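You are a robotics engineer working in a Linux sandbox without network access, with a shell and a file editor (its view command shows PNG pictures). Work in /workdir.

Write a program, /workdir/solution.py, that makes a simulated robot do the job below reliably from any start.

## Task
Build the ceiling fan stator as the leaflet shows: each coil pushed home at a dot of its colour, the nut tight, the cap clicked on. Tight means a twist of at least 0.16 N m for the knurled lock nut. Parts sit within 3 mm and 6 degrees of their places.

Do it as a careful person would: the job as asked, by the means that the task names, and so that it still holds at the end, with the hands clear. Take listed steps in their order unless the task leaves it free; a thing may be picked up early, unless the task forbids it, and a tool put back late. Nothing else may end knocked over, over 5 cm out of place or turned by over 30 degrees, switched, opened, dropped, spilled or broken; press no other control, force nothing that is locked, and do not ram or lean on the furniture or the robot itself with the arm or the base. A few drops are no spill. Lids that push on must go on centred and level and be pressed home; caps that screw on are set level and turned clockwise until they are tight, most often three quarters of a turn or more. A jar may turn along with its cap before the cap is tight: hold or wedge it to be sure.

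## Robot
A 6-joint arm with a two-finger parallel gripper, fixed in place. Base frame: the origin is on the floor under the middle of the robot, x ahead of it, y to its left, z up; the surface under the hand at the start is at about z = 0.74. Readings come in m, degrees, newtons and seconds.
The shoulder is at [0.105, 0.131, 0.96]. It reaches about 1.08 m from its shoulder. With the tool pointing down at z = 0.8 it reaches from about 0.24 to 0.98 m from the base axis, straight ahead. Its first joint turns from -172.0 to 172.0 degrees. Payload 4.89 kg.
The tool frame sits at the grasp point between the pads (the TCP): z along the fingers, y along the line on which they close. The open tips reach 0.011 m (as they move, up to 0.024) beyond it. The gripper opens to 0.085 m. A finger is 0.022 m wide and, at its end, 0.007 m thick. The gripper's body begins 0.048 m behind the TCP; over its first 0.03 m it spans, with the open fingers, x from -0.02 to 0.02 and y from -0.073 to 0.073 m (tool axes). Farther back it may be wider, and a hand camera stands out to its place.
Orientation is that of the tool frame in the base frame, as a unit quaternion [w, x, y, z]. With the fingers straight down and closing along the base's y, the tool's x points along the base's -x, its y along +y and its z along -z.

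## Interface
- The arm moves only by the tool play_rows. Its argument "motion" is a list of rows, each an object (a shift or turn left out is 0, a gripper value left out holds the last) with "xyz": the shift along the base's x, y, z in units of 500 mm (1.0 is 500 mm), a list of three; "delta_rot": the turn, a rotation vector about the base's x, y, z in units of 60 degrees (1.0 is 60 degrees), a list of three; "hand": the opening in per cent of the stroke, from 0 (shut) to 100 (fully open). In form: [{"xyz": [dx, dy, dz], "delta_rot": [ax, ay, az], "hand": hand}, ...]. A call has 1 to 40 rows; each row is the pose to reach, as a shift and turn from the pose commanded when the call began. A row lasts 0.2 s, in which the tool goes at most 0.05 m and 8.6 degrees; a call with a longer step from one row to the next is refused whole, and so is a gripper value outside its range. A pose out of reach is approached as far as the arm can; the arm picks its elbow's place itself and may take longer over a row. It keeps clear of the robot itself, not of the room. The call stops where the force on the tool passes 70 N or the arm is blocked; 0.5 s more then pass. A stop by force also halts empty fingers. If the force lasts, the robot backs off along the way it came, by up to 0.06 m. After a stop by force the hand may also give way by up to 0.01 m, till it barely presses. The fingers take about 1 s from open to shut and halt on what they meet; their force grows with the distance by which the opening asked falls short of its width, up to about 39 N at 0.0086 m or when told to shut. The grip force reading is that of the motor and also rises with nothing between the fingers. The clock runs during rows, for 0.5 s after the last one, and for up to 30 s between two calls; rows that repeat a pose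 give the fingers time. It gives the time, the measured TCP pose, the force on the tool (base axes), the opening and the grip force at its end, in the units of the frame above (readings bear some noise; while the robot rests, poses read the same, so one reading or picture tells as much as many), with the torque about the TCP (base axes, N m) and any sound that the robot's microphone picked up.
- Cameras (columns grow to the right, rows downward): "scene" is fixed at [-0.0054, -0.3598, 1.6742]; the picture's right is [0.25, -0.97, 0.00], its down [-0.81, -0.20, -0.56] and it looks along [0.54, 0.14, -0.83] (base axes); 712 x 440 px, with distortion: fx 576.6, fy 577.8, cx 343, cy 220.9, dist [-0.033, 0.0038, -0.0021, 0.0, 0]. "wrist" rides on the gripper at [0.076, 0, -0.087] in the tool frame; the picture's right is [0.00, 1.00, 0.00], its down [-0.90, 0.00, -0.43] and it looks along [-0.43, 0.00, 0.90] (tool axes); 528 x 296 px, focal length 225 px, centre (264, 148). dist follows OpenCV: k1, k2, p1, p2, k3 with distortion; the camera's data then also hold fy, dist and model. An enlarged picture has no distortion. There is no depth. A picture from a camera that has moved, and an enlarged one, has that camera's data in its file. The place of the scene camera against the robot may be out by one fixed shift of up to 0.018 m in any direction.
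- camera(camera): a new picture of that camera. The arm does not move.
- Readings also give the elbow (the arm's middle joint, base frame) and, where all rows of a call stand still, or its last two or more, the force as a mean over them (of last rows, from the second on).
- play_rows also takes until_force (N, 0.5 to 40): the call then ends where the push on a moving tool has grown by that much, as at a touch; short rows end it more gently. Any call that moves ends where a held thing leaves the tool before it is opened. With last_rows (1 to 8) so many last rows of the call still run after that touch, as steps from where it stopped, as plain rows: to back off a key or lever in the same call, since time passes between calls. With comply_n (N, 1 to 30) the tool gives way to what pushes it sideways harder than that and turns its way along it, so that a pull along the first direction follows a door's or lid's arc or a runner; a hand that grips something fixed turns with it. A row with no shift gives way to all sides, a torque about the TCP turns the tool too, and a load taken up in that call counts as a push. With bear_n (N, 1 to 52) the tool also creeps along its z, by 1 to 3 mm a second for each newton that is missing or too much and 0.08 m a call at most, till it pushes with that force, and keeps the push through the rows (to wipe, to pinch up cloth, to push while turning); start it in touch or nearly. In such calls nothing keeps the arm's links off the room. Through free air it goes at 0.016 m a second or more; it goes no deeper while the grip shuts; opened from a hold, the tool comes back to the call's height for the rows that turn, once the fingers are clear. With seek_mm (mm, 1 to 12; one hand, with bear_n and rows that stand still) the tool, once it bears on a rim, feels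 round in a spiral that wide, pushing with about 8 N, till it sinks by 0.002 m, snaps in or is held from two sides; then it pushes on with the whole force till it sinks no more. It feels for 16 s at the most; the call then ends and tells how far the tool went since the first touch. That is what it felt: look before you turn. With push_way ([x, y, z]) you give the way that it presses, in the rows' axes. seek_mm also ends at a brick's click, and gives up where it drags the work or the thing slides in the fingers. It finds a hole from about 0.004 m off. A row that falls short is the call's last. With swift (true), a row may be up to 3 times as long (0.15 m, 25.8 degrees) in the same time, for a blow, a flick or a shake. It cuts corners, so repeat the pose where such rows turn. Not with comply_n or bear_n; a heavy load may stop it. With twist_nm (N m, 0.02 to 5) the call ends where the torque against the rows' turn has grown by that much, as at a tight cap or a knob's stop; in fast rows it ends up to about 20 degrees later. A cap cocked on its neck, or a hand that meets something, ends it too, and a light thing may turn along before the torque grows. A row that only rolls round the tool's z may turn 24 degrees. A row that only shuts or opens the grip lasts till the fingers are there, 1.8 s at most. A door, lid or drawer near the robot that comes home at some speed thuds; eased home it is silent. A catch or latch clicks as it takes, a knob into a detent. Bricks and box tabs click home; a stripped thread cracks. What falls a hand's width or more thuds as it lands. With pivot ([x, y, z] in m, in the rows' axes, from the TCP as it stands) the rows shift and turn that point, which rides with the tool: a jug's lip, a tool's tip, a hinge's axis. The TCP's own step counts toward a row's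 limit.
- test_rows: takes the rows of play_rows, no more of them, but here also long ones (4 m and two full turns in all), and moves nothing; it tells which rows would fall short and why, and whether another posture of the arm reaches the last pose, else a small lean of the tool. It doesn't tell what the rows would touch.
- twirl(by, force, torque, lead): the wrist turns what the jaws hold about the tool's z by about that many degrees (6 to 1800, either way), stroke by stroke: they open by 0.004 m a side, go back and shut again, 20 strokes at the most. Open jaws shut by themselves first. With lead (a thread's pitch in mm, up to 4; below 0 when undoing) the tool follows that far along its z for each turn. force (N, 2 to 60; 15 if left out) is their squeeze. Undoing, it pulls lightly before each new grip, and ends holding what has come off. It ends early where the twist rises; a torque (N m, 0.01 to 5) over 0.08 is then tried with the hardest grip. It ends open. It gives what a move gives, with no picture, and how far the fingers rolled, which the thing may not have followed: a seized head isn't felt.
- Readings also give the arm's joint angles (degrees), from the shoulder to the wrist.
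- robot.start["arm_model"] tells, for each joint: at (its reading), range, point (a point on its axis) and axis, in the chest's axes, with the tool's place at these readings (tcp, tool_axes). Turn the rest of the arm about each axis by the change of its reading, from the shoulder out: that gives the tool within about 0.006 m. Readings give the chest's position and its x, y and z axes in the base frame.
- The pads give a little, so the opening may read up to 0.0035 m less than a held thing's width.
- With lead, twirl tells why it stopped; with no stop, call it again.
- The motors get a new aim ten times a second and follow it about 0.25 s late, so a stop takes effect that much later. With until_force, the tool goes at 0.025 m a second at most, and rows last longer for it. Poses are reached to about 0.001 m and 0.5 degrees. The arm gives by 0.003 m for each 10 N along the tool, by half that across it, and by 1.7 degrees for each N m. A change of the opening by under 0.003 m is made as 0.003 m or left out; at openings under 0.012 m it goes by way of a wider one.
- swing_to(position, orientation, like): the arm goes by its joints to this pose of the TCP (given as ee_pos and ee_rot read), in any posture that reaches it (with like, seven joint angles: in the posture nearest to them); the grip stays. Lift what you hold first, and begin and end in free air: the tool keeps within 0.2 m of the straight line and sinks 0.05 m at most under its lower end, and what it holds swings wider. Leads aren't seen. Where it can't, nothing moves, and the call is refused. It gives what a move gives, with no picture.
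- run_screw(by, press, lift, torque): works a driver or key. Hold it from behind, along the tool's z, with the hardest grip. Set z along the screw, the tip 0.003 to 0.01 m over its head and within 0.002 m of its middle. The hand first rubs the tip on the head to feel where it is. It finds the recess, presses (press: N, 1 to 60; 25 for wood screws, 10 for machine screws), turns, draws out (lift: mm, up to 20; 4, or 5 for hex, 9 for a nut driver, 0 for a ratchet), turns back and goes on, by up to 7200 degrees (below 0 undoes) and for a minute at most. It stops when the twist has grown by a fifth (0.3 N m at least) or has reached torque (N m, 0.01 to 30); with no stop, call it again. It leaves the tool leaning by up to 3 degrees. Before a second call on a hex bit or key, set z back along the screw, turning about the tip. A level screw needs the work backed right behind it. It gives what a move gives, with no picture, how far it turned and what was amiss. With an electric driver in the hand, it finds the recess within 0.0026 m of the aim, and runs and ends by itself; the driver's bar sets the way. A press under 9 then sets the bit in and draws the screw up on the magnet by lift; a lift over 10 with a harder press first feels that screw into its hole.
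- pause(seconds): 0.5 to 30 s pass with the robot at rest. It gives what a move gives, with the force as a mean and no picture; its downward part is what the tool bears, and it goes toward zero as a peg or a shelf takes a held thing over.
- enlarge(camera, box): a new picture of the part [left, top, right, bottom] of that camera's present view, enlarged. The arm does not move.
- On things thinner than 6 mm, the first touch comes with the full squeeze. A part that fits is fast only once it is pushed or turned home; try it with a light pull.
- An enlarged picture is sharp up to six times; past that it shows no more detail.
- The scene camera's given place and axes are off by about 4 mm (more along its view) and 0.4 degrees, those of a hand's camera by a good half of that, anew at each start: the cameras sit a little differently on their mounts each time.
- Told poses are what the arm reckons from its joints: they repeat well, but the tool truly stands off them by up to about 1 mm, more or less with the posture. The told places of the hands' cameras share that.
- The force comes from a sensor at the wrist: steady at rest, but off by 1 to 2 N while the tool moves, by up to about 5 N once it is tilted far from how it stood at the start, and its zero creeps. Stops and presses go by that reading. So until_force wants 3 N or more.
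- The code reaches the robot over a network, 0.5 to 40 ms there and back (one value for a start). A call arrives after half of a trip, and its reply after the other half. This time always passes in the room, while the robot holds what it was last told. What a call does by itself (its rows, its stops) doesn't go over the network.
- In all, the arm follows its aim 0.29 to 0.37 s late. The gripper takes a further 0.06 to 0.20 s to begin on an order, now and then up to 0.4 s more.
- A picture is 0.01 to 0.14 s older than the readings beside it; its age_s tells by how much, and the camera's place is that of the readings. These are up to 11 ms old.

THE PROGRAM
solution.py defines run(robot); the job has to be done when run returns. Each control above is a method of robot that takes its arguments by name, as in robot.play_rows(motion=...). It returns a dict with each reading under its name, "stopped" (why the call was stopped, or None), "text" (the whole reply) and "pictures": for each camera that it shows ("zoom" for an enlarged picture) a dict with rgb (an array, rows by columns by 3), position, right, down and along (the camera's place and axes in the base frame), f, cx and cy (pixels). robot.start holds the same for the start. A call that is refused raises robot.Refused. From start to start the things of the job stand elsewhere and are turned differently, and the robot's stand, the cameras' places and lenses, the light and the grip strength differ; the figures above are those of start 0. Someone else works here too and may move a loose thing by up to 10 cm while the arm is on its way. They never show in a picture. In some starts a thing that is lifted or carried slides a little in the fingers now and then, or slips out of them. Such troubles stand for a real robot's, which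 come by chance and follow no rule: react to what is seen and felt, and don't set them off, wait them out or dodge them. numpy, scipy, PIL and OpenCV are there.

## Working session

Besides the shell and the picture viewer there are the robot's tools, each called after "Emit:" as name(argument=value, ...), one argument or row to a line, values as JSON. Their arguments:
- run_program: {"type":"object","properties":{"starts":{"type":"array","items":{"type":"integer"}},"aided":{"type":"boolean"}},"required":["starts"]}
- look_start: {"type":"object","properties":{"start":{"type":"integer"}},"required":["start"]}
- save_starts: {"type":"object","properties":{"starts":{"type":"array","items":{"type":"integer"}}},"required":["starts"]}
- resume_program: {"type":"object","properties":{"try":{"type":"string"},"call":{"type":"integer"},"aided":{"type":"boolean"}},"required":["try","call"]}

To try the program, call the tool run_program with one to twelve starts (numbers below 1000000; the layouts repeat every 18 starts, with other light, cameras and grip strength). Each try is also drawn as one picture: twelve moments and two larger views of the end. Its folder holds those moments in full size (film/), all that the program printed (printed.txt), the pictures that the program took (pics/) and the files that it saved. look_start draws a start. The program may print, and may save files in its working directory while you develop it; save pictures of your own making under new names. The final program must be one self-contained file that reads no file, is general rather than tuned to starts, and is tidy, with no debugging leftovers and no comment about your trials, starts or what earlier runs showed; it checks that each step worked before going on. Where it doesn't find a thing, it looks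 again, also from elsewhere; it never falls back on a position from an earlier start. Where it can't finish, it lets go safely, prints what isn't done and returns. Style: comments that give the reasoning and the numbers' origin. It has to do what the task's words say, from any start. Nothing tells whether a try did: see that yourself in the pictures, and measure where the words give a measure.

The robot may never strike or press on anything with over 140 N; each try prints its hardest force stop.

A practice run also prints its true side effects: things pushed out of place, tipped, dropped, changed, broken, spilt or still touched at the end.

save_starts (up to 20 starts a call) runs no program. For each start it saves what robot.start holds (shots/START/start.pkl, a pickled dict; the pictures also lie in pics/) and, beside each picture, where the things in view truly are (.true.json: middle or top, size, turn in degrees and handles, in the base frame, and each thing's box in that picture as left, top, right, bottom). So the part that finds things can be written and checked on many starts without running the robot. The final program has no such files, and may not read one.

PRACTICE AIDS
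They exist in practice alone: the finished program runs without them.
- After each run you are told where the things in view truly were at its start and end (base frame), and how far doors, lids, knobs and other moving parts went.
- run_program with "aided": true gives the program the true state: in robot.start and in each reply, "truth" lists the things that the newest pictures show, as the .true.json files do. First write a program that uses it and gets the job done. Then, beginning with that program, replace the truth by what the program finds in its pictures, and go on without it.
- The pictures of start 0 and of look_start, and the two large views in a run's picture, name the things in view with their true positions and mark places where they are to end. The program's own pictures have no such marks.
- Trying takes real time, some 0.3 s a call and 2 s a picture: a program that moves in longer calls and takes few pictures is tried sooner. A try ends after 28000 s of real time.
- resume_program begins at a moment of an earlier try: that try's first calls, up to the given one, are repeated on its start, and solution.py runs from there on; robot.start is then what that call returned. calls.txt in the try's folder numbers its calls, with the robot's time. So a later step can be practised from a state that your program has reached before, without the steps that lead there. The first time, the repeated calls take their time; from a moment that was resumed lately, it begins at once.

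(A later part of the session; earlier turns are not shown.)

View /workdir/pics/m0.png

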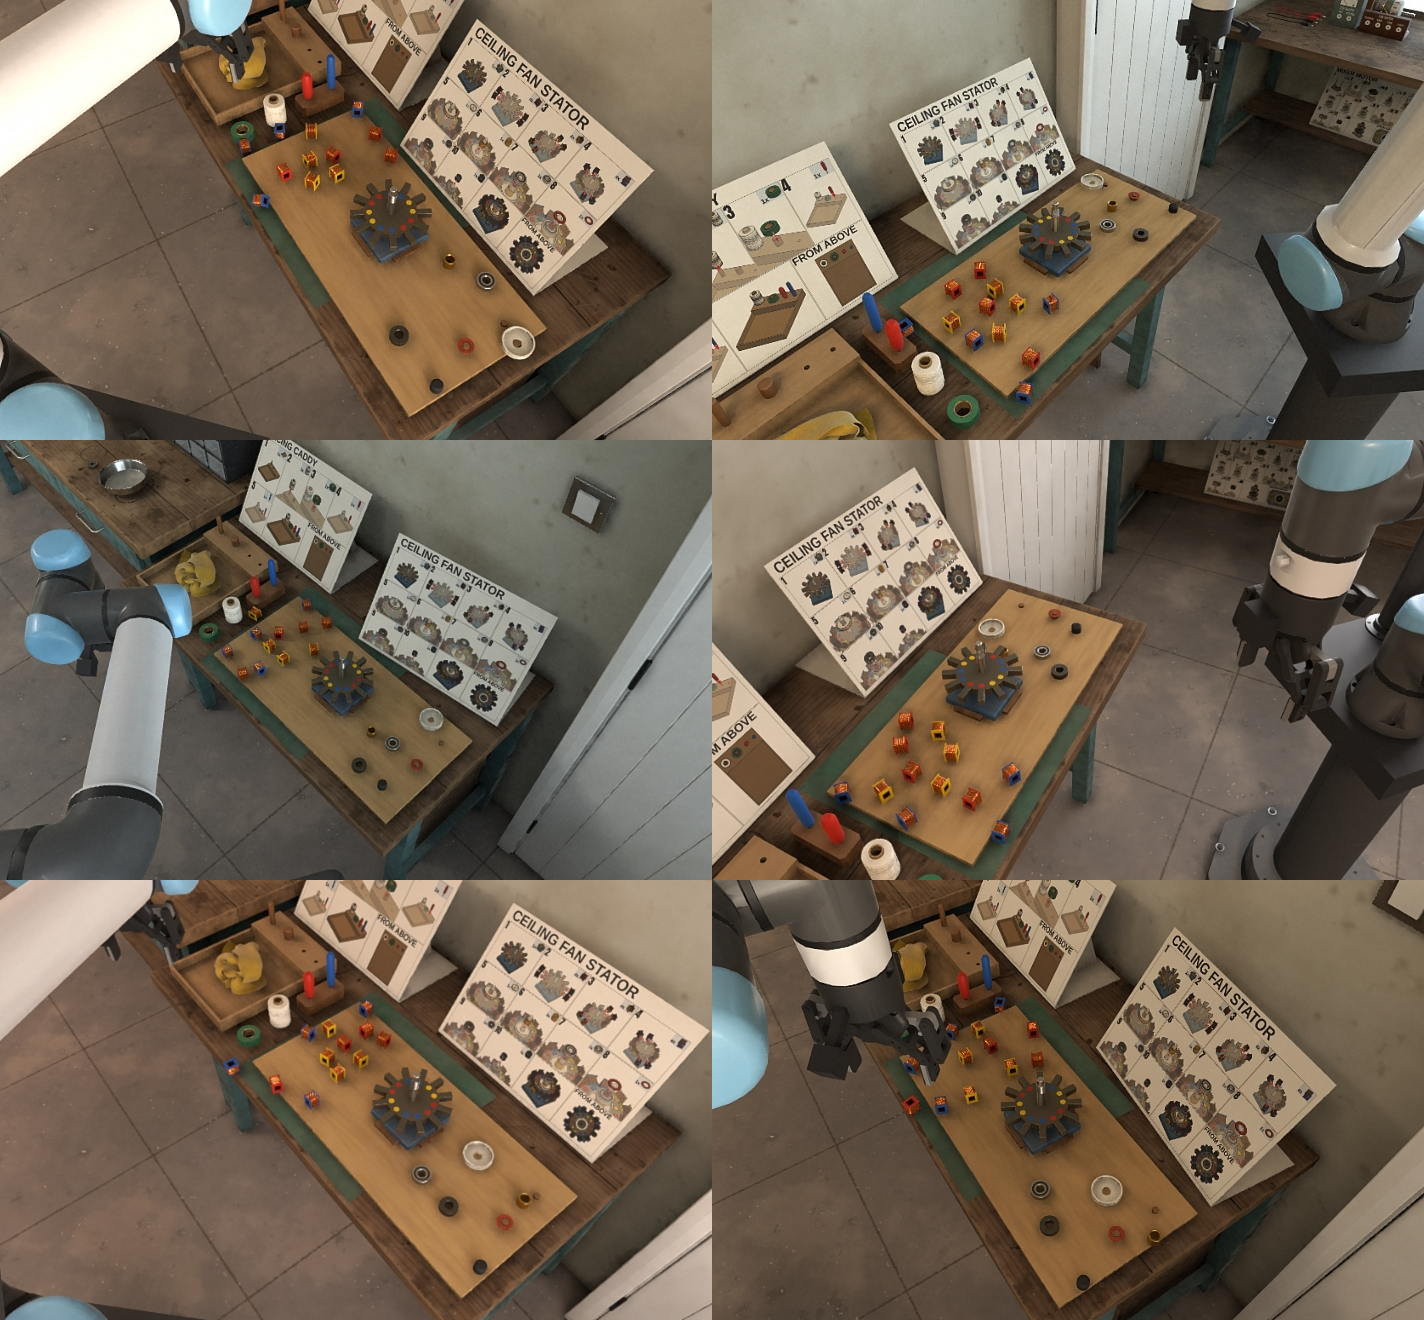

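View /workdir/pics/m1.png

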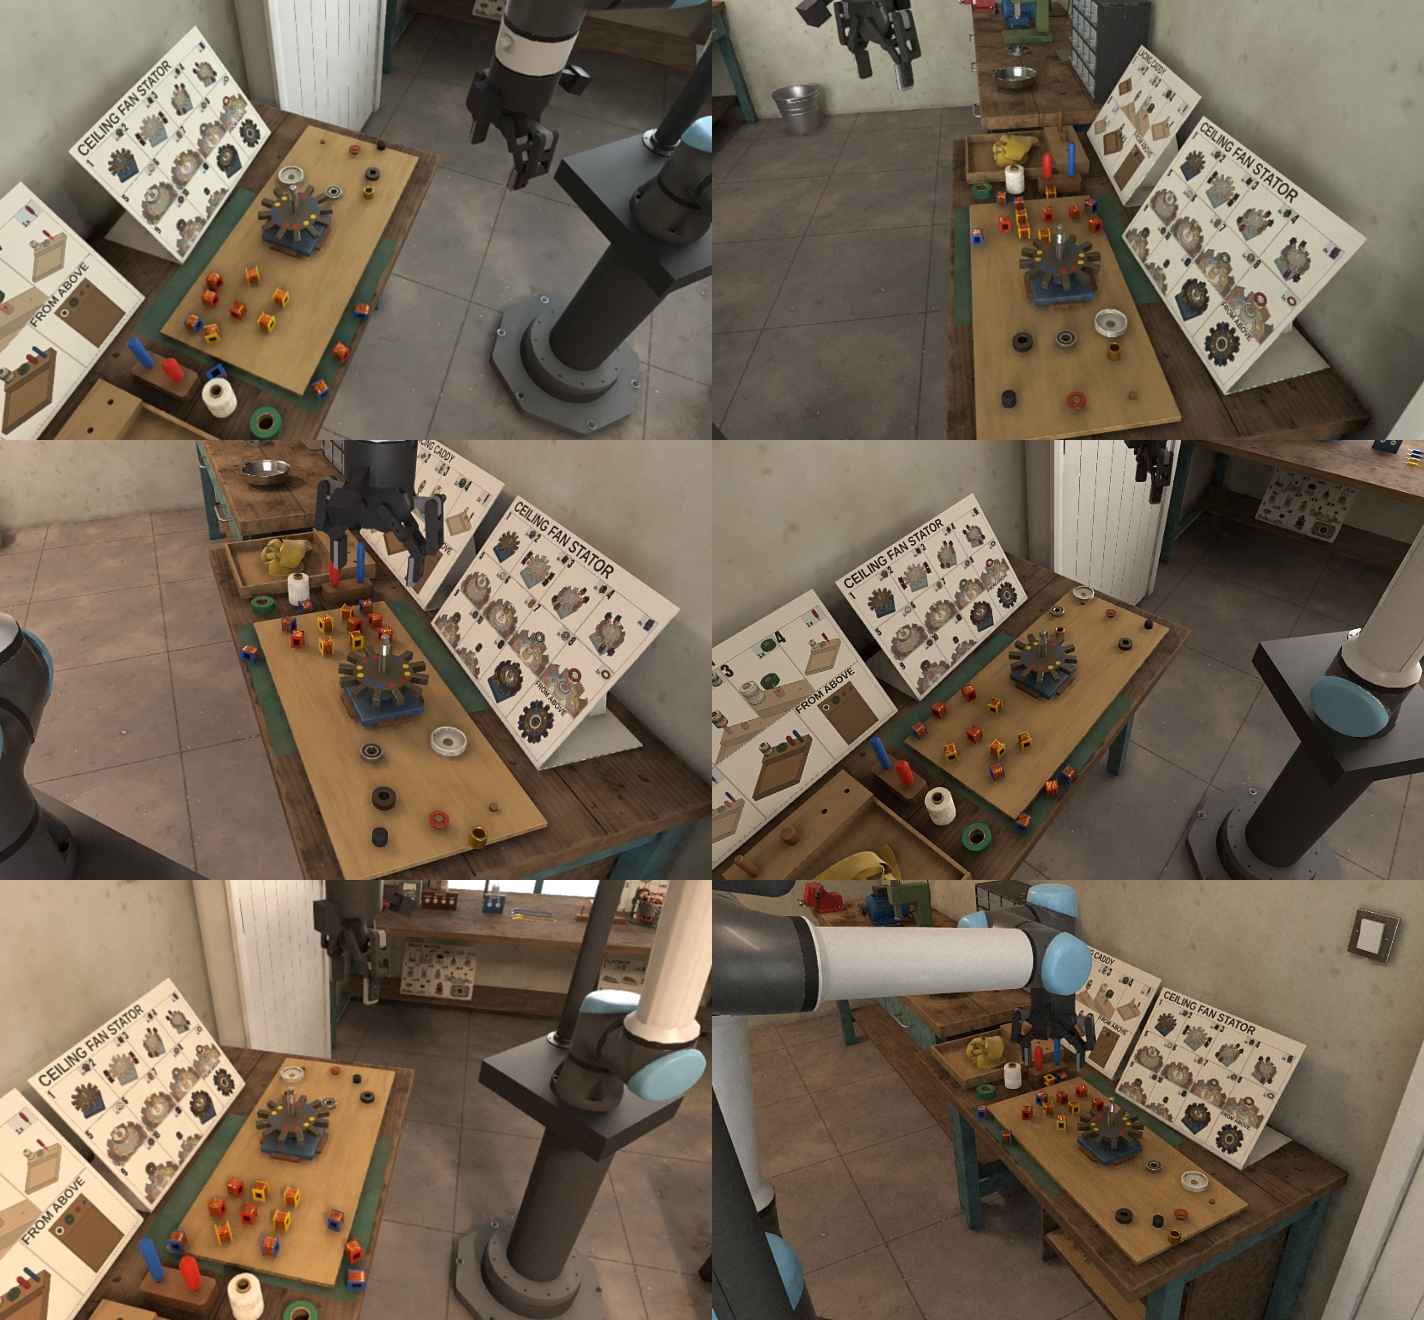

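View /workdir/pics/m2.png

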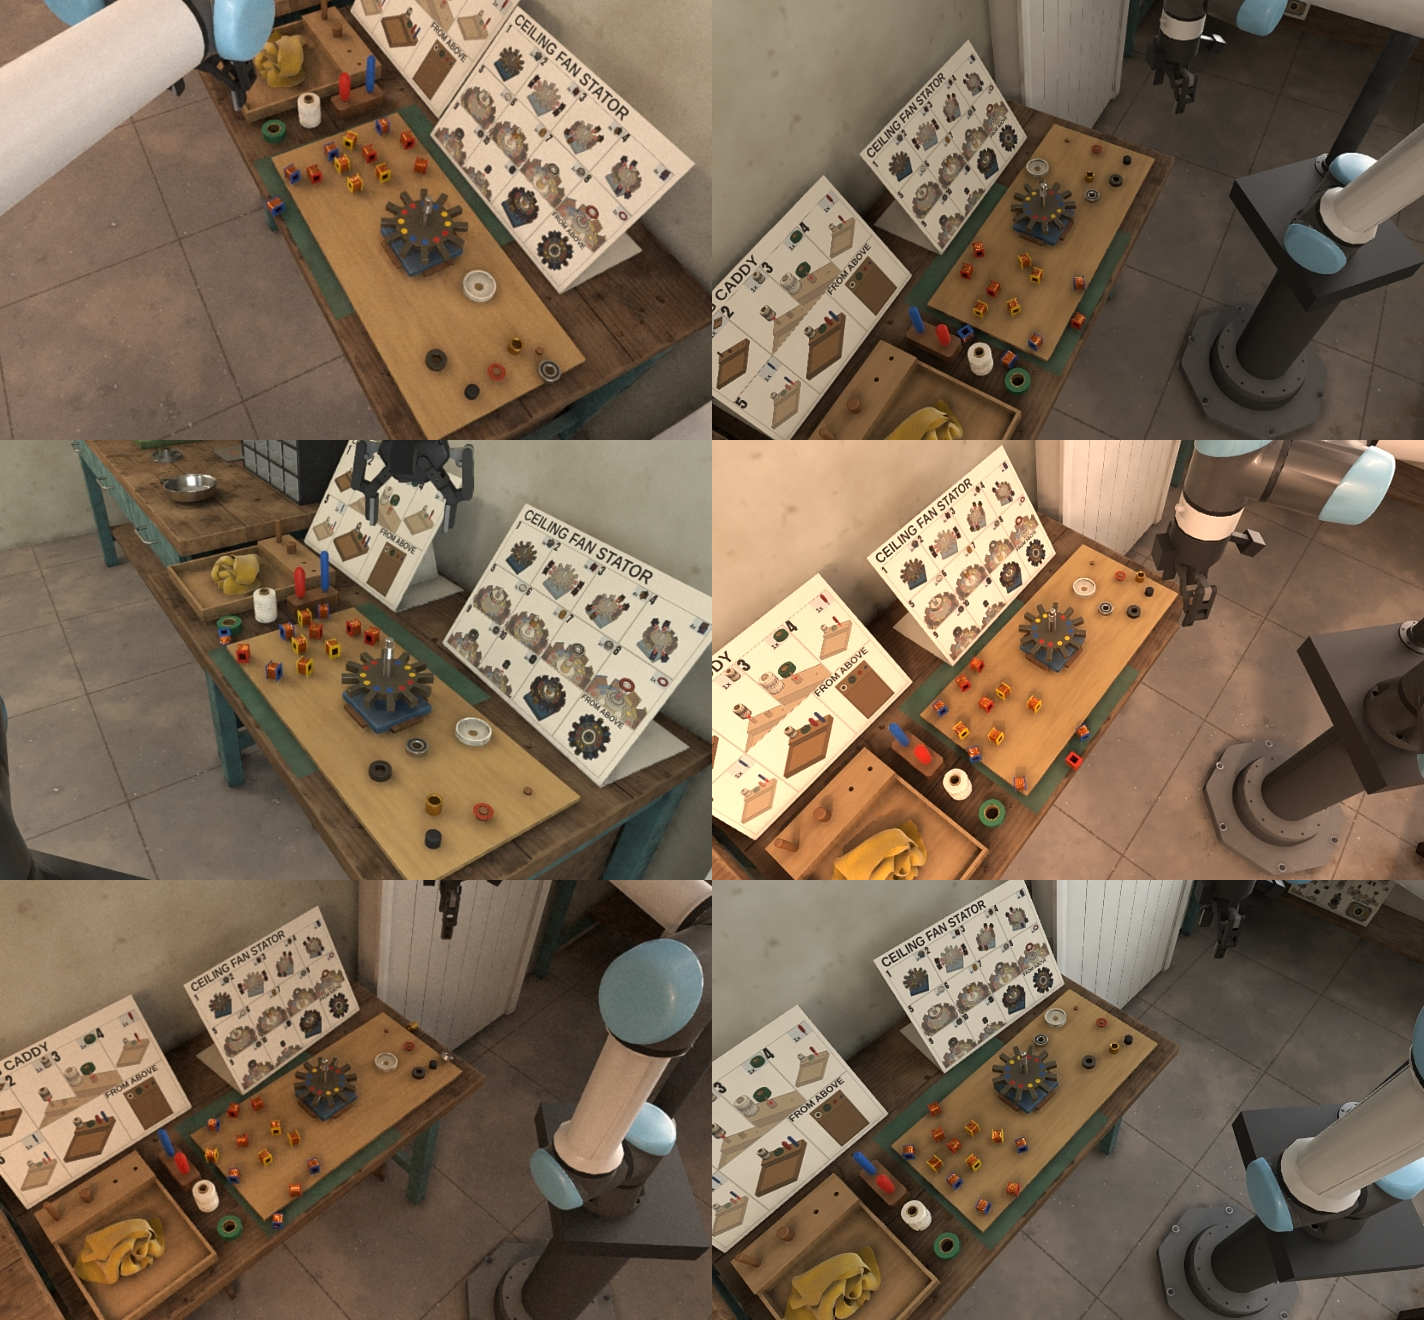

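```bash
cd /workdir; python3 -c "
import json,pickle
for i in range(18):
    d=pickle.load(open(f'shots/{i}/start.pkl','rb'))
    t={}
    for c in ('scene','wrist'):
        for th in json.load(open(f'shots/{i}/pics/000_{c}.true.json'))['things']:
            t[(th['name'],tuple(th['centre']))]=th
    print('---',i,d['ee_pos'],d['ee_rot'],d['chest position'],d['arm_model']['point'][1], d['joint angles'])
    for k,th in sorted(t.items()):
        if 'coil' in th['name'] and th['tilt']==0 and abs(th['foot_top_z'][0]-t[sorted(t)[-1]]['foot_top_z'][0])<0.002: continue
        print('  ',th['name'],th['centre'],th['size'],th['yaw'],th['tilt'],th['foot_top_z'])
    print('  ncoils',sum('coil' in k[0] for k in t))
"
```

```text
--- 0 [0.5596, -0.0299, 1.1256] [0.0, 0.0, 1.0, -0.001] [-0.0002, 0.0001, 0.9599] [0.1047, 0.1306, 0.0] [-18.9, -1.3, 0.0, 93.8, 92.6, 90.1, -18.9]
   blue coil [0.598, -0.052, 0.76] [0.022, 0.022, 0.028] 87.0 30 [0.74, 0.779]
   blue coil [0.732, 0.03, 0.751] [0.022, 0.022, 0.028] 118.0 90 [0.74, 0.762]
   blue coil [0.789, -0.03, 0.751] [0.022, 0.022, 0.028] -121.0 90 [0.74, 0.762]
   fibre washer [0.392, -0.484, 0.763] [0.028, 0.028, 0.002] -135.0 0 [0.762, 0.764]
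   joint cup [0.421, -0.57, 0.757] [0.056, 0.056, 0.011] 126.0 0 [0.752, 0.763]
   shaft bearing [0.525, -0.504, 0.757] [0.035, 0.035, 0.011] -135.0 0 [0.752, 0.763]
   shaft spacer [0.548, -0.433, 0.762] [0.023, 0.023, 0.02] -78.0 0 [0.752, 0.772]
  ncoils 12
--- 1 [0.3088, -0.3519, 1.072] [0.0, 0.0, 1.0, 0.0] [-0.0001, -0.0, 0.9603] [0.1918, 0.0407, 0.0] [-72.8, -10.5, 0.0, 109.8, 99.4, 90.0, -72.8]
   blue coil [0.668, 0.093, 0.754] [0.022, 0.022, 0.028] 73.0 0 [0.74, 0.768]
   blue coil [0.883, -0.056, 0.751] [0.022, 0.022, 0.028] 170.0 90 [0.74, 0.762]
   fibre washer [0.392, -0.414, 0.763] [0.028, 0.028, 0.002] -135.0 0 [0.762, 0.764]
   joint cup [0.485, -0.484, 0.757] [0.056, 0.056, 0.011] 165.0 0 [0.752, 0.763]
   shaft bearing [0.472, -0.312, 0.757] [0.035, 0.035, 0.011] -82.0 0 [0.752, 0.763]
   shaft spacer [0.452, -0.377, 0.762] [0.023, 0.023, 0.02] -159.0 0 [0.752, 0.772]
  ncoils 12
--- 2 [0.5223, 0.2035, 1.0925] [0.001, -0.001, 1.0, 0.0] [-0.0001, 0.0002, 0.96] [0.0399, 0.1365, 0.0] [8.4, -0.3, 0.0, 97.7, 97.6, 90.0, 8.3]
   blue coil [0.749, 0.003, 0.766] [0.022, 0.022, 0.028] 39.0 0 [0.752, 0.78]
   blue coil [0.799, 0.092, 0.766] [0.022, 0.022, 0.028] 126.0 0 [0.752, 0.78]
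   blue coil [0.859, 0.025, 0.766] [0.022, 0.022, 0.028] -45.0 0 [0.752, 0.78]
   blue coil [0.962, -0.101, 0.766] [0.022, 0.022, 0.028] -75.0 0 [0.752, 0.78]
   fibre washer [0.498, -0.378, 0.763] [0.028, 0.028, 0.002] -135.0 0 [0.762, 0.764]
   joint cup [0.62, -0.418, 0.757] [0.056, 0.056, 0.011] -31.0 0 [0.752, 0.763]
   red coil [0.732, 0.043, 0.766] [0.022, 0.022, 0.028] -71.0 0 [0.752, 0.78]
   red coil [0.863, -0.034, 0.766] [0.022, 0.022, 0.028] 178.0 0 [0.752, 0.78]
   red coil [0.885, -0.097, 0.766] [0.022, 0.022, 0.028] -79.0 0 [0.752, 0.78]
   red coil [0.901, -0.157, 0.766] [0.022, 0.022, 0.028] 105.0 0 [0.752, 0.78]
   shaft bearing [0.551, -0.325, 0.757] [0.035, 0.035, 0.011] -135.0 0 [0.752, 0.763]
   shaft spacer [0.579, -0.277, 0.762] [0.023, 0.023, 0.02] 18.0 0 [0.752, 0.772]
   yellow coil [0.781, -0.053, 0.766] [0.022, 0.022, 0.028] -45.0 0 [0.752, 0.78]
   yellow coil [0.812, -0.129, 0.766] [0.022, 0.022, 0.028] -78.0 0 [0.752, 0.78]
   yellow coil [0.82, -0.014, 0.766] [0.022, 0.022, 0.028] -45.0 0 [0.752, 0.78]
   yellow coil [0.94, 0.039, 0.751] [0.022, 0.022, 0.028] -34.0 90 [0.74, 0.762]
  ncoils 12
--- 3 [0.4739, 0.1024, 1.1033] [0.001, 0.0, 1.0, 0.0] [0.0003, -0.0001, 0.9598] [0.0706, 0.1376, 0.0] [-4.4, -11.7, 0.0, 106.2, 94.6, 90.0, -4.4]
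   blue coil [0.782, -0.013, 0.754] [0.022, 0.022, 0.028] 50.0 0 [0.74, 0.768]
   fibre washer [0.534, -0.484, 0.763] [0.028, 0.028, 0.002] -135.0 0 [0.762, 0.764]
   joint cup [0.678, -0.486, 0.757] [0.056, 0.056, 0.011] -62.0 0 [0.752, 0.763]
   shaft bearing [0.597, -0.379, 0.757] [0.035, 0.035, 0.011] -51.0 0 [0.752, 0.763]
   shaft spacer [0.676, -0.399, 0.762] [0.023, 0.023, 0.02] 38.0 0 [0.752, 0.772]
  ncoils 12
--- 4 [0.6188, 0.0649, 1.0845] [0.001, 0.0, 1.0, 0.001] [-0.0001, -0.0, 0.9601] [0.0773, 0.1369, 0.0] [-7.2, 7.8, 0.0, 90.3, 98.1, 89.9, -7.2]
   blue coil [0.676, -0.008, 0.751] [0.022, 0.022, 0.028] -60.0 90 [0.74, 0.762]
   fibre washer [0.392, -0.555, 0.763] [0.028, 0.028, 0.002] -135.0 0 [0.762, 0.764]
   joint cup [0.522, -0.512, 0.757] [0.056, 0.056, 0.011] -135.0 0 [0.752, 0.763]
   shaft bearing [0.468, -0.41, 0.757] [0.035, 0.035, 0.011] 41.0 0 [0.752, 0.763]
   shaft spacer [0.437, -0.59, 0.762] [0.023, 0.023, 0.02] 102.0 0 [0.752, 0.772]
  ncoils 12
--- 5 [0.4721, -0.3022, 1.1527] [0.0, 0.0, 1.0, 0.0] [0.0, -0.0001, 0.96] [0.1679, 0.086, 0.0] [-51.5, 0.2, 0.0, 88.4, 88.6, 90.0, -51.5]
   blue coil [1.0, -0.25, 0.751] [0.022, 0.022, 0.028] -179.0 90 [0.74, 0.762]
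   fibre washer [0.499, -0.59, 0.763] [0.028, 0.028, 0.002] -135.0 0 [0.762, 0.764]
   joint cup [0.578, -0.562, 0.757] [0.056, 0.056, 0.011] 179.0 0 [0.752, 0.763]
   red coil [0.687, -0.153, 0.751] [0.022, 0.022, 0.028] -95.0 90 [0.74, 0.762]
   shaft bearing [0.554, -0.447, 0.757] [0.035, 0.035, 0.011] -82.0 0 [0.752, 0.763]
   shaft spacer [0.505, -0.653, 0.762] [0.023, 0.023, 0.02] -171.0 0 [0.752, 0.772]
  ncoils 12
--- 6 [0.5602, -0.0016, 1.1339] [0.0, 0.0, 1.0, -0.001] [0.0001, 0.0001, 0.96] [0.0973, 0.1329, 0.0] [-15.7, -1.3, 0.0, 92.6, 91.4, 90.1, -15.7]
   blue coil [0.718, -0.051, 0.751] [0.022, 0.022, 0.028] -122.0 90 [0.74, 0.762]
   blue coil [0.841, 0.063, 0.754] [0.022, 0.022, 0.028] 100.0 0 [0.74, 0.768]
   blue coil [0.999, -0.026, 0.751] [0.022, 0.022, 0.028] -166.0 90 [0.74, 0.762]
   fibre washer [0.569, -0.449, 0.763] [0.028, 0.028, 0.002] -135.0 0 [0.762, 0.764]
   joint cup [0.737, -0.424, 0.757] [0.056, 0.056, 0.011] 161.0 0 [0.752, 0.763]
   red coil [0.786, 0.013, 0.754] [0.022, 0.022, 0.028] -59.0 0 [0.74, 0.768]
   shaft bearing [0.665, -0.341, 0.757] [0.035, 0.035, 0.011] 148.0 0 [0.752, 0.763]
   shaft spacer [0.595, -0.309, 0.762] [0.023, 0.023, 0.02] -126.0 0 [0.752, 0.772]
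  ncoils 12
--- 7 [0.5394, -0.1521, 1.1545] [0.001, 0.0, 1.0, 0.0] [0.0001, -0.0001, 0.9599] [0.1353, 0.1157, 0.0] [-33.0, -1.0, 0.0, 89.4, 88.4, 90.0, -33.1]
   blue coil [0.706, -0.13, 0.766] [0.022, 0.022, 0.028] -140.0 0 [0.752, 0.78]
   blue coil [0.854, -0.069, 0.766] [0.022, 0.022, 0.028] 121.0 0 [0.752, 0.78]
   blue coil [0.859, -0.117, 0.766] [0.022, 0.022, 0.028] -45.0 0 [0.752, 0.78]
   blue coil [0.95, -0.257, 0.766] [0.022, 0.022, 0.028] -95.0 0 [0.752, 0.78]
   fibre washer [0.498, -0.52, 0.763] [0.028, 0.028, 0.002] -135.0 0 [0.762, 0.764]
   joint cup [0.665, -0.48, 0.757] [0.056, 0.056, 0.011] -130.0 0 [0.752, 0.763]
   red coil [0.776, -0.145, 0.766] [0.022, 0.022, 0.028] -132.0 0 [0.752, 0.78]
   red coil [0.863, -0.198, 0.766] [0.022, 0.022, 0.028] -135.0 0 [0.752, 0.78]
   red coil [0.889, -0.306, 0.766] [0.022, 0.022, 0.028] -112.0 0 [0.752, 0.78]
   red coil [0.905, -0.241, 0.766] [0.022, 0.022, 0.028] -45.0 0 [0.752, 0.78]
   shaft bearing [0.588, -0.439, 0.757] [0.035, 0.035, 0.011] 161.0 0 [0.752, 0.763]
   shaft spacer [0.609, -0.518, 0.762] [0.023, 0.023, 0.02] -111.0 0 [0.752, 0.772]
   yellow coil [0.781, -0.195, 0.766] [0.022, 0.022, 0.028] -45.0 0 [0.752, 0.78]
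   yellow coil [0.789, -0.243, 0.766] [0.022, 0.022, 0.028] -45.0 0 [0.752, 0.78]
   yellow coil [0.82, -0.156, 0.766] [0.022, 0.022, 0.028] -45.0 0 [0.752, 0.78]
   yellow coil [0.961, -0.134, 0.751] [0.022, 0.022, 0.028] -47.0 90 [0.74, 0.762]
  ncoils 12
--- 8 [0.4498, -0.2817, 1.0828] [0.0, 0.0, 1.0, 0.0] [0.0, -0.0, 0.96] [0.1688, 0.0849, 0.0] [-52.0, -3.5, 0.0, 102.2, 98.7, 90.0, -52.0]
   blue coil [0.605, 0.041, 0.751] [0.022, 0.022, 0.028] 5.0 90 [0.74, 0.762]
   blue coil [0.801, 0.032, 0.751] [0.022, 0.022, 0.028] 144.0 90 [0.74, 0.762]
   fibre washer [0.392, -0.414, 0.763] [0.028, 0.028, 0.002] -135.0 0 [0.762, 0.764]
   joint cup [0.546, -0.376, 0.757] [0.056, 0.056, 0.011] -52.0 0 [0.752, 0.763]
   shaft bearing [0.467, -0.279, 0.757] [0.035, 0.035, 0.011] 96.0 0 [0.752, 0.763]
   shaft spacer [0.389, -0.47, 0.762] [0.023, 0.023, 0.02] -163.0 0 [0.752, 0.772]
  ncoils 12
--- 9 [0.4346, -0.3595, 1.1257] [0.0, 0.0, 1.0, 0.0] [0.0001, 0.0001, 0.9599] [0.178, 0.0716, 0.0] [-58.8, 1.3, 0.0, 91.2, 92.6, 90.0, -58.8]
   blue coil [0.657, 0.022, 0.754] [0.022, 0.022, 0.028] 44.0 0 [0.74, 0.768]
   blue coil [0.753, 0.104, 0.754] [0.022, 0.022, 0.028] 59.0 0 [0.74, 0.768]
   fibre washer [0.463, -0.414, 0.763] [0.028, 0.028, 0.002] -135.0 0 [0.762, 0.764]
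   joint cup [0.515, -0.508, 0.757] [0.056, 0.056, 0.011] -72.0 0 [0.752, 0.763]
   red coil [0.693, 0.045, 0.754] [0.022, 0.022, 0.028] -1.0 0 [0.74, 0.768]
   shaft bearing [0.597, -0.447, 0.757] [0.035, 0.035, 0.011] 168.0 0 [0.752, 0.763]
   shaft spacer [0.605, -0.363, 0.762] [0.023, 0.023, 0.02] 78.0 0 [0.752, 0.772]
  ncoils 12
--- 10 [0.6166, -0.0932, 1.1387] [-0.001, 0.0, 1.0, 0.001] [-0.0002, -0.0001, 0.9601] [0.1145, 0.1268, 0.0] [-23.3, 7.6, 0.0, 82.4, 90.0, 90.0, -23.3]
   blue coil [0.732, 0.105, 0.751] [0.022, 0.022, 0.028] -123.0 90 [0.74, 0.762]
   fibre washer [0.463, -0.414, 0.763] [0.028, 0.028, 0.002] -135.0 0 [0.762, 0.764]
   joint cup [0.561, -0.46, 0.757] [0.056, 0.056, 0.011] -166.0 0 [0.752, 0.763]
   red coil [0.709, 0.06, 0.754] [0.022, 0.022, 0.028] 86.0 0 [0.74, 0.768]
   shaft bearing [0.544, -0.305, 0.757] [0.035, 0.035, 0.011] -59.0 0 [0.752, 0.763]
   shaft spacer [0.616, -0.375, 0.762] [0.023, 0.023, 0.02] 36.0 0 [0.752, 0.772]
  ncoils 12
--- 11 [0.5748, -0.2607, 1.0674] [0.0, 0.0, 1.0, -0.001] [0.0, 0.0, 0.96] [0.1492, 0.1053, 0.0] [-40.3, 10.2, 0.0, 90.0, 100.2, 90.0, -40.3]
   blue coil [0.917, -0.148, 0.766] [0.022, 0.022, 0.028] -27.0 0 [0.752, 0.78]
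   blue coil [1.063, -0.169, 0.751] [0.022, 0.022, 0.028] 131.0 90 [0.74, 0.762]
   fibre washer [0.569, -0.52, 0.763] [0.028, 0.028, 0.002] -135.0 0 [0.762, 0.764]
   joint cup [0.682, -0.542, 0.757] [0.056, 0.056, 0.011] -64.0 0 [0.752, 0.763]
   red coil [0.845, -0.13, 0.766] [0.022, 0.022, 0.028] -1.0 0 [0.752, 0.78]
   red coil [0.921, -0.293, 0.766] [0.022, 0.022, 0.028] 38.0 0 [0.752, 0.78]
   red coil [0.933, -0.198, 0.766] [0.022, 0.022, 0.028] -135.0 0 [0.752, 0.78]
   red coil [0.976, -0.241, 0.766] [0.022, 0.022, 0.028] -45.0 0 [0.752, 0.78]
   shaft bearing [0.713, -0.454, 0.757] [0.035, 0.035, 0.011] 85.0 0 [0.752, 0.763]
   shaft spacer [0.503, -0.511, 0.762] [0.023, 0.023, 0.02] -151.0 0 [0.752, 0.772]
   yellow coil [0.822, -0.222, 0.766] [0.022, 0.022, 0.028] 6.0 0 [0.752, 0.78]
   yellow coil [0.877, -0.176, 0.766] [0.022, 0.022, 0.028] -60.0 0 [0.752, 0.78]
   yellow coil [0.894, -0.237, 0.766] [0.022, 0.022, 0.028] -135.0 0 [0.752, 0.78]
   yellow coil [1.037, -0.14, 0.751] [0.022, 0.022, 0.028] 147.0 90 [0.74, 0.762]
  ncoils 12
--- 12 [0.623, 0.0417, 1.0833] [0.0, 0.0, 1.0, 0.0] [0.0001, 0.0, 0.9601] [0.0828, 0.1361, 0.0] [-9.5, 8.1, 0.0, 90.0, 98.1, 90.0, -9.5]
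   blue coil [0.694, 0.005, 0.751] [0.022, 0.022, 0.028] -124.0 90 [0.74, 0.762]
   fibre washer [0.499, -0.449, 0.763] [0.028, 0.028, 0.002] -135.0 0 [0.762, 0.764]
   joint cup [0.643, -0.393, 0.757] [0.056, 0.056, 0.011] -55.0 0 [0.752, 0.763]
   shaft bearing [0.528, -0.528, 0.757] [0.035, 0.035, 0.011] -149.0 0 [0.752, 0.763]
   shaft spacer [0.551, -0.47, 0.762] [0.023, 0.023, 0.02] -120.0 0 [0.752, 0.772]
  ncoils 12
--- 13 [0.377, -0.2485, 1.0941] [0.001, 0.0, 1.0, 0.001] [0.0, -0.0, 0.96] [0.1765, 0.074, 0.0] [-57.6, -15.1, 0.0, 110.1, 95.0, 89.9, -57.6]
   blue coil [0.804, 0.032, 0.751] [0.022, 0.022, 0.028] 128.0 90 [0.74, 0.762]
   blue coil [0.873, -0.051, 0.751] [0.022, 0.022, 0.028] 40.0 90 [0.74, 0.762]
   fibre washer [0.428, -0.449, 0.763] [0.028, 0.028, 0.002] -135.0 0 [0.762, 0.764]
   joint cup [0.592, -0.439, 0.757] [0.056, 0.056, 0.011] -66.0 0 [0.752, 0.763]
   red coil [0.643, -0.002, 0.754] [0.022, 0.022, 0.028] -138.0 0 [0.74, 0.768]
   shaft bearing [0.495, -0.308, 0.757] [0.035, 0.035, 0.011] 160.0 0 [0.752, 0.763]
   shaft spacer [0.481, -0.365, 0.762] [0.023, 0.023, 0.02] -25.0 0 [0.752, 0.772]
  ncoils 12
--- 14 [0.5357, -0.3382, 1.1061] [0.001, 0.001, 1.0, 0.001] [0.0, 0.0001, 0.9599] [0.1637, 0.0911, 0.0] [-48.7, 10.4, 0.0, 83.9, 94.4, 89.9, -48.6]
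   blue coil [0.726, 0.04, 0.751] [0.022, 0.022, 0.028] -74.0 90 [0.74, 0.762]
   fibre washer [0.392, -0.484, 0.763] [0.028, 0.028, 0.002] -135.0 0 [0.762, 0.764]
   joint cup [0.558, -0.459, 0.757] [0.056, 0.056, 0.011] -144.0 0 [0.752, 0.763]
   shaft bearing [0.499, -0.378, 0.757] [0.035, 0.035, 0.011] 116.0 0 [0.752, 0.763]
   shaft spacer [0.388, -0.418, 0.762] [0.023, 0.023, 0.02] 169.0 0 [0.752, 0.772]
  ncoils 12
--- 15 [0.565, -0.1522, 1.0932] [0.0, 0.001, 1.0, 0.001] [-0.0001, 0.0001, 0.9599] [0.1321, 0.1177, 0.0] [-31.5, 2.9, 0.0, 94.3, 97.1, 89.9, -31.4]
   blue coil [0.706, -0.086, 0.754] [0.022, 0.022, 0.028] -72.0 0 [0.74, 0.768]
   fibre washer [0.534, -0.484, 0.763] [0.028, 0.028, 0.002] -135.0 0 [0.762, 0.764]
   joint cup [0.631, -0.463, 0.757] [0.056, 0.056, 0.011] 40.0 0 [0.752, 0.763]
   red coil [0.735, -0.03, 0.751] [0.022, 0.022, 0.028] -124.0 90 [0.74, 0.762]
   shaft bearing [0.592, -0.39, 0.757] [0.035, 0.035, 0.011] 56.0 0 [0.752, 0.763]
   shaft spacer [0.485, -0.472, 0.762] [0.023, 0.023, 0.02] 119.0 0 [0.752, 0.772]
  ncoils 12
--- 16 [0.4224, -0.3688, 1.1728] [0.0, 0.0, 1.0, 0.0] [-0.0001, 0.0, 0.9601] [0.1801, 0.0679, 0.0] [-60.5, 1.1, 0.0, 84.5, 85.6, 90.0, -60.5]
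   blue coil [0.738, 0.097, 0.754] [0.022, 0.022, 0.028] -87.0 0 [0.74, 0.768]
   fibre washer [0.463, -0.414, 0.763] [0.028, 0.028, 0.002] -135.0 0 [0.762, 0.764]
   joint cup [0.522, -0.358, 0.757] [0.056, 0.056, 0.011] 79.0 0 [0.752, 0.763]
   shaft bearing [0.366, -0.388, 0.755] [0.035, 0.035, 0.011] 17.0 38 [0.736, 0.773]
   shaft spacer [0.452, -0.497, 0.751] [0.023, 0.023, 0.02] 134.0 90 [0.736, 0.766]
  ncoils 12
--- 17 [0.2509, -0.4479, 1.0764] [0.0, 0.0, 1.0, 0.0] [0.0, 0.0, 0.9601] [0.1969, 0.017, 0.0] [-82.9, -2.5, 0.0, 102.2, 99.7, 90.0, -82.9]
   fibre washer [0.428, -0.52, 0.763] [0.028, 0.028, 0.002] -135.0 0 [0.762, 0.764]
   joint cup [0.544, -0.549, 0.757] [0.056, 0.056, 0.011] -38.0 0 [0.752, 0.763]
   shaft bearing [0.587, -0.477, 0.757] [0.035, 0.035, 0.011] -124.0 0 [0.752, 0.763]
   shaft spacer [0.408, -0.435, 0.762] [0.023, 0.023, 0.02] 108.0 0 [0.752, 0.772]
  ncoils 12
```

```bash
mkdir -p /workdir/dev; cd /workdir; cat > dev/base.py <<'EOF'
import numpy as np, cv2, pickle
from scipy.spatial.transform import Rotation as Rot

def quat_R(q):
    return Rot.from_quat([q[1], q[2], q[3], q[0]]).as_matrix()

def Rdown(yaw, pitch=0.0):
    """fingers down, the camera side (tool x) pointing to heading yaw; pitch leans about tool y"""
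    a = np.radians(yaw)
    x = np.array([np.cos(a), np.sin(a), 0.0]); z = np.array([0, 0, -1.0]); y = np.cross(z, x)
    return np.column_stack([x, y, z]) @ Rot.from_euler('y', pitch, degrees=True).as_matrix()

class Arm:
    def __init__(s, robot):
        s.r = robot; s.last = robot.start
        s.p = np.array(robot.start['ee_pos'], float); s.R = quat_R(robot.start['ee_rot'])
    def rows(s, p, R, hand=None, step=0.045, rstep=8.0):
        dp = np.array(p) - s.p; rv = Rot.from_matrix(R @ s.R.T).as_rotvec(degrees=True)
        n = max(1, int(np.ceil(max(np.linalg.norm(dp) / step, np.linalg.norm(rv) / rstep))))
        return dp, rv, n
    def go(s, p, R=None, hand=None, step=0.045, rstep=8.0, **kw):
        R = s.R if R is None else R
        while True:
            dp, rv, n = s.rows(p, R, hand, step, rstep)
            m = min(n, 40); rows = []
            for i in range(1, m + 1):
                row = {'xyz': list(dp * i / n / 0.5), 'delta_rot': list(rv * i / n / 60)}
                if hand is not None: row['hand'] = hand / 0.085 * 100
                rows.append(row)
            s.last = s.r.play_rows(motion=rows, **kw)
            if s.last['stopped']:
                s.p = np.array(s.last['ee_pos'], float); s.R = quat_R(s.last['ee_rot'])
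                return s.last
            s.p = s.p + dp * m / n; s.R = Rot.from_rotvec(rv * m / n, degrees=True).as_matrix() @ s.R
            if m == n: return s.last
EOF
cat dev/base.py > solution.py; cat >> solution.py <<'EOF'

def run(robot):
    a = Arm(robot)
    r = robot.enlarge(camera='scene', box=[390, 10, 660, 300]); print(r.keys()); print({k:(v if k!='rgb' else v.shape) for k,v in r['pictures']['zoom'].items()})
    r = robot.enlarge(camera='scene', box=[335, 170, 445, 280])
    r = robot.enlarge(camera='scene', box=[230, 90, 410, 220])
    r = robot.enlarge(camera='scene', box=[380, 240, 550, 400])
    r = a.go([0.62, -0.32, 1.05], Rdown(135, 0)); print(r['text']); print(r.keys(), r['pictures'].keys())
    r = robot.camera(camera='wrist')
    r = a.go([0.62, -0.32, 1.03], Rdown(135, -25)); print(r['text'])
    r = robot.camera(camera='wrist')
    r = robot.enlarge(camera='wrist', box=[132, 74, 396, 222]); print({k:(v if k!='rgb' else v.shape) for k,v in r['pictures']['zoom'].items()})
    r = a.go([0.62, -0.32, 1.03], Rdown(135, 25)); print(r['text'])
    r = robot.camera(camera='wrist')
EOF
```

```text
(no output)
```

Emit:
run_program(
  starts=[0],
  aided=true,
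)

```text
start 0: the program ran to its end; ended at 7 s after 11 calls; force stops 0; side effects: none; picture: runs/002_start0/film.png
truly, at the start (base frame, m): red coil middle [0.767, -0.279, 0.766], turned 87.0 degrees; red coil middle [0.817, -0.235, 0.766], turned 82.0 degrees; yellow coil middle [0.793, -0.101, 0.766], turned -75.0 degrees; yellow coil middle [0.694, -0.182, 0.766], turned 48.0 degrees; blue coil middle [0.732, 0.03, 0.751], turned 118.0 degrees; blue coil middle [0.789, -0.03, 0.751], turned -121.0 degrees; red coil middle [0.672, -0.078, 0.766], turned -135.0 degrees; red coil middle [0.739, -0.163, 0.766], turned -113.0 degrees; yellow coil middle [0.664, -0.139, 0.766], turned 78.0 degrees; yellow coil middle [0.714, -0.12, 0.766], turned -45.0 degrees; blue coil middle [0.878, -0.182, 0.766], turned 7.0 degrees; blue coil middle [0.598, -0.052, 0.76], turned 87.0 degrees; joint cup middle [0.421, -0.57, 0.757], turned 126.0 degrees; shaft spacer middle [0.548, -0.433, 0.762], turned -78.0 degrees; shaft bearing middle [0.525, -0.504, 0.757], turned -135.0 degrees; fibre washer middle [0.392, -0.484, 0.763], turned -135.0 degrees
truly, at the end (base frame, m): red coil middle [0.767, -0.279, 0.766], turned 87.0 degrees; red coil middle [0.817, -0.235, 0.766], turned 82.0 degrees; yellow coil middle [0.793, -0.101, 0.766], turned -75.0 degrees; yellow coil middle [0.694, -0.182, 0.766], turned 48.0 degrees; blue coil middle [0.732, 0.03, 0.751], turned 118.0 degrees; blue coil middle [0.789, -0.03, 0.751], turned -121.0 degrees; red coil middle [0.672, -0.078, 0.766], turned -135.0 degrees; red coil middle [0.739, -0.163, 0.766], turned -113.0 degrees; yellow coil middle [0.664, -0.139, 0.766], turned 78.0 degrees; yellow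 coil middle [0.714, -0.12, 0.766], turned -45.0 degrees; blue coil middle [0.878, -0.182, 0.766], turned 7.0 degrees; blue coil middle [0.598, -0.052, 0.76], turned 87.0 degrees; joint cup middle [0.421, -0.57, 0.757], turned 126.0 degrees; shaft spacer middle [0.548, -0.433, 0.762], turned -78.0 degrees; shaft bearing middle [0.525, -0.504, 0.757], turned -135.0 degrees; fibre washer middle [0.392, -0.484, 0.763], turned -135.0 degrees
dict_keys(['stopped', 'text', '1.51 times; it has an f, cx and cy of its own', 'truth', 'pictures'])
{'position': array([-0.0054, -0.3598,  1.6742]), 'right': array([ 0.2453, -0.9694,  0.    ]), 'down': array([-0.8052, -0.2037, -0.5569]), 'along': array([ 0.5399,  0.1366, -0.8306]), 'f': 871.6, 'cx': 139.8, 'cy': 321.3, 'age_s': 0.056, 'rgb': (443, 712, 3)}
clock: 3.0
ee_pos: [0.6203, -0.3189, 1.0495]
ee_rot: [-0.001, 0.383, 0.924, 0.0]
force: [-0.1, 0.1, 0.0]
wrist_torque: [-0.03, -0.04, 0.0]
opening: 0.0851
grip_force: 0.1
joint angles: [-41.6, 19.9, 0.0, 80.0, 99.9, 90.0, 3.5]
elbow: [0.173, -0.0909, 1.36]
joints allow a turn about the tool's z of: [170.0, -170.0]
chest position: [-0.0002, 0.0001, 0.9599]
chest axes: [[1.0, 0.0, 0.0], [0.0, 1.0, 0.0], [0.0, 0.0, 1.0]]
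dict_keys(['stopped', 'text', 'clock', 'ee_pos', 'ee_rot', 'force', 'wrist_torque', 'opening', 'grip_force', 'joint angles', 'elbow', "joints allow a turn about the tool's z of", 'chest position', 'chest axes', 'truth', 'pictures']) dict_keys([])
clock: 5.4
ee_pos: [0.6203, -0.3201, 1.03]
ee_rot: [0.197, 0.375, 0.902, -0.082]
force: [-0.3, -0.8, -0.9]
wrist_torque: [0.03, -0.13, 0.08]
opening: 0.0851
grip_force: 0.1
joint angles: [-41.1, 11.8, 0.0, 103.6, 140.0, 91.7, 3.6]
elbow: [0.13, -0.0522, 1.3758]
joints allow a turn about the tool's z of: [170.0, -170.0]
chest position: [-0.0002, 0.0001, 0.9599]
chest axes: [[1.0, 0.0, 0.0], [0.0, 1.0, 0.0], [0.0, 0.0, 1.0]]
{'position': array([ 0.5456, -0.2451,  1.0765]), 'right': array([ 0.7075,  0.7067, -0.0009]), 'down': array([ 0.4523, -0.4519,  0.7689]), 'along': array([ 0.5429, -0.5444, -0.6394]), 'f': 450.7, 'cx': 264.0, 'cy': 148.0, 'age_s': 0.039, 'rgb': (296, 528, 3)}
clock: 7.5
ee_pos: [0.6194, -0.3199, 1.0298]
ee_rot: [-0.201, 0.374, 0.901, 0.084]
force: [-0.1, 0.7, 1.0]
wrist_torque: [-0.09, -0.02, 0.03]
opening: 0.0851
grip_force: 0.1
joint angles: [-42.2, 35.9, 0.0, 55.9, 66.7, 88.7, 2.6]
elbow: [0.2489, -0.1629, 1.3041]
joints allow a turn about the tool's z of: [170.0, -170.0]
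chest position: [-0.0001, -0.0, 0.9599]
chest axes: [[1.0, 0.0, 0.0], [0.0, 1.0, 0.0001], [0.0, -0.0001, 1.0]]
```

```bash
cd /workdir; ls -R runs/002_start0; cat runs/002_start0/calls.txt; python3 -c "
import cv2,glob
for f in sorted(glob.glob('runs/002_start0/pics/*.png')): print(f, cv2.imread(f).shape)"
```

```text
runs/002_start0:
calls.txt
film
film.png
pics
printed.txt
solution.py

runs/002_start0/film:
00_0s.png
01_0s.png
02_0s.png
03_5s.png
04_5s.png
05_5s.png
06_5s.png
07_5s.png
08_5s.png
09_7s.png
10_7s.png
11_7s.png

runs/002_start0/pics:
000_scene.json
000_scene.png
000_wrist.json
000_wrist.png
001_zoom.json
001_zoom.png
002_zoom.json
002_zoom.png
003_zoom.json
003_zoom.png
004_zoom.json
004_zoom.png
006_wrist.json
006_wrist.png
009_wrist.json
009_wrist.png
010_zoom.json
010_zoom.png
012_wrist.json
012_wrist.png
1 0.0 s enlarge
2 0.1 s enlarge
3 0.1 s enlarge
4 0.1 s enlarge
5 3.0 s play_rows
6 3.0 s camera
7 5.4 s play_rows
8 5.4 s camera
9 5.4 s enlarge
10 7.5 s play_rows
11 7.5 s camera
runs/002_start0/pics/000_scene.png (440, 712, 3)
runs/002_start0/pics/000_wrist.png (296, 528, 3)
runs/002_start0/pics/001_zoom.png (443, 712, 3)
runs/002_start0/pics/002_zoom.png (443, 712, 3)
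runs/002_start0/pics/003_zoom.png (443, 712, 3)
runs/002_start0/pics/004_zoom.png (443, 712, 3)
runs/002_start0/pics/006_wrist.png (296, 528, 3)
runs/002_start0/pics/009_wrist.png (296, 528, 3)
runs/002_start0/pics/010_zoom.png (296, 528, 3)
runs/002_start0/pics/012_wrist.png (296, 528, 3)
```

```bash
cd /workdir; cat > dev/mont.py <<'EOF'
import cv2, sys, numpy as np
out=sys.argv[1]; cols=int(sys.argv[2]); sc=float(sys.argv[3]); fs=sys.argv[4:]
ims=[cv2.imread(f) for f in fs]
h=int(ims[0].shape[0]*sc); w=int(ims[0].shape[1]*sc)
ims=[cv2.resize(i,(w,h),interpolation=cv2.INTER_CUBIC if sc>=1 else cv2.INTER_AREA) for i in ims]
for i,f in zip(ims,fs): cv2.putText(i,f.split('/')[-1][:-4],(3,12),0,0.4,(0,255,0),1)
while len(ims)%cols: ims.append(np.zeros_like(ims[0]))
cv2.imwrite(out,np.vstack([np.hstack(ims[i:i+cols]) for i in range(0,len(ims),cols)]))
EOF
python3 dev/mont.py pics/a.png 2 1 runs/002_start0/pics/00[1-4]_zoom.png; python3 dev/mont.py pics/b.png 2 1.35 runs/002_start0/pics/0{06,09,10,12}_*.png
```

```text
(no output)
```

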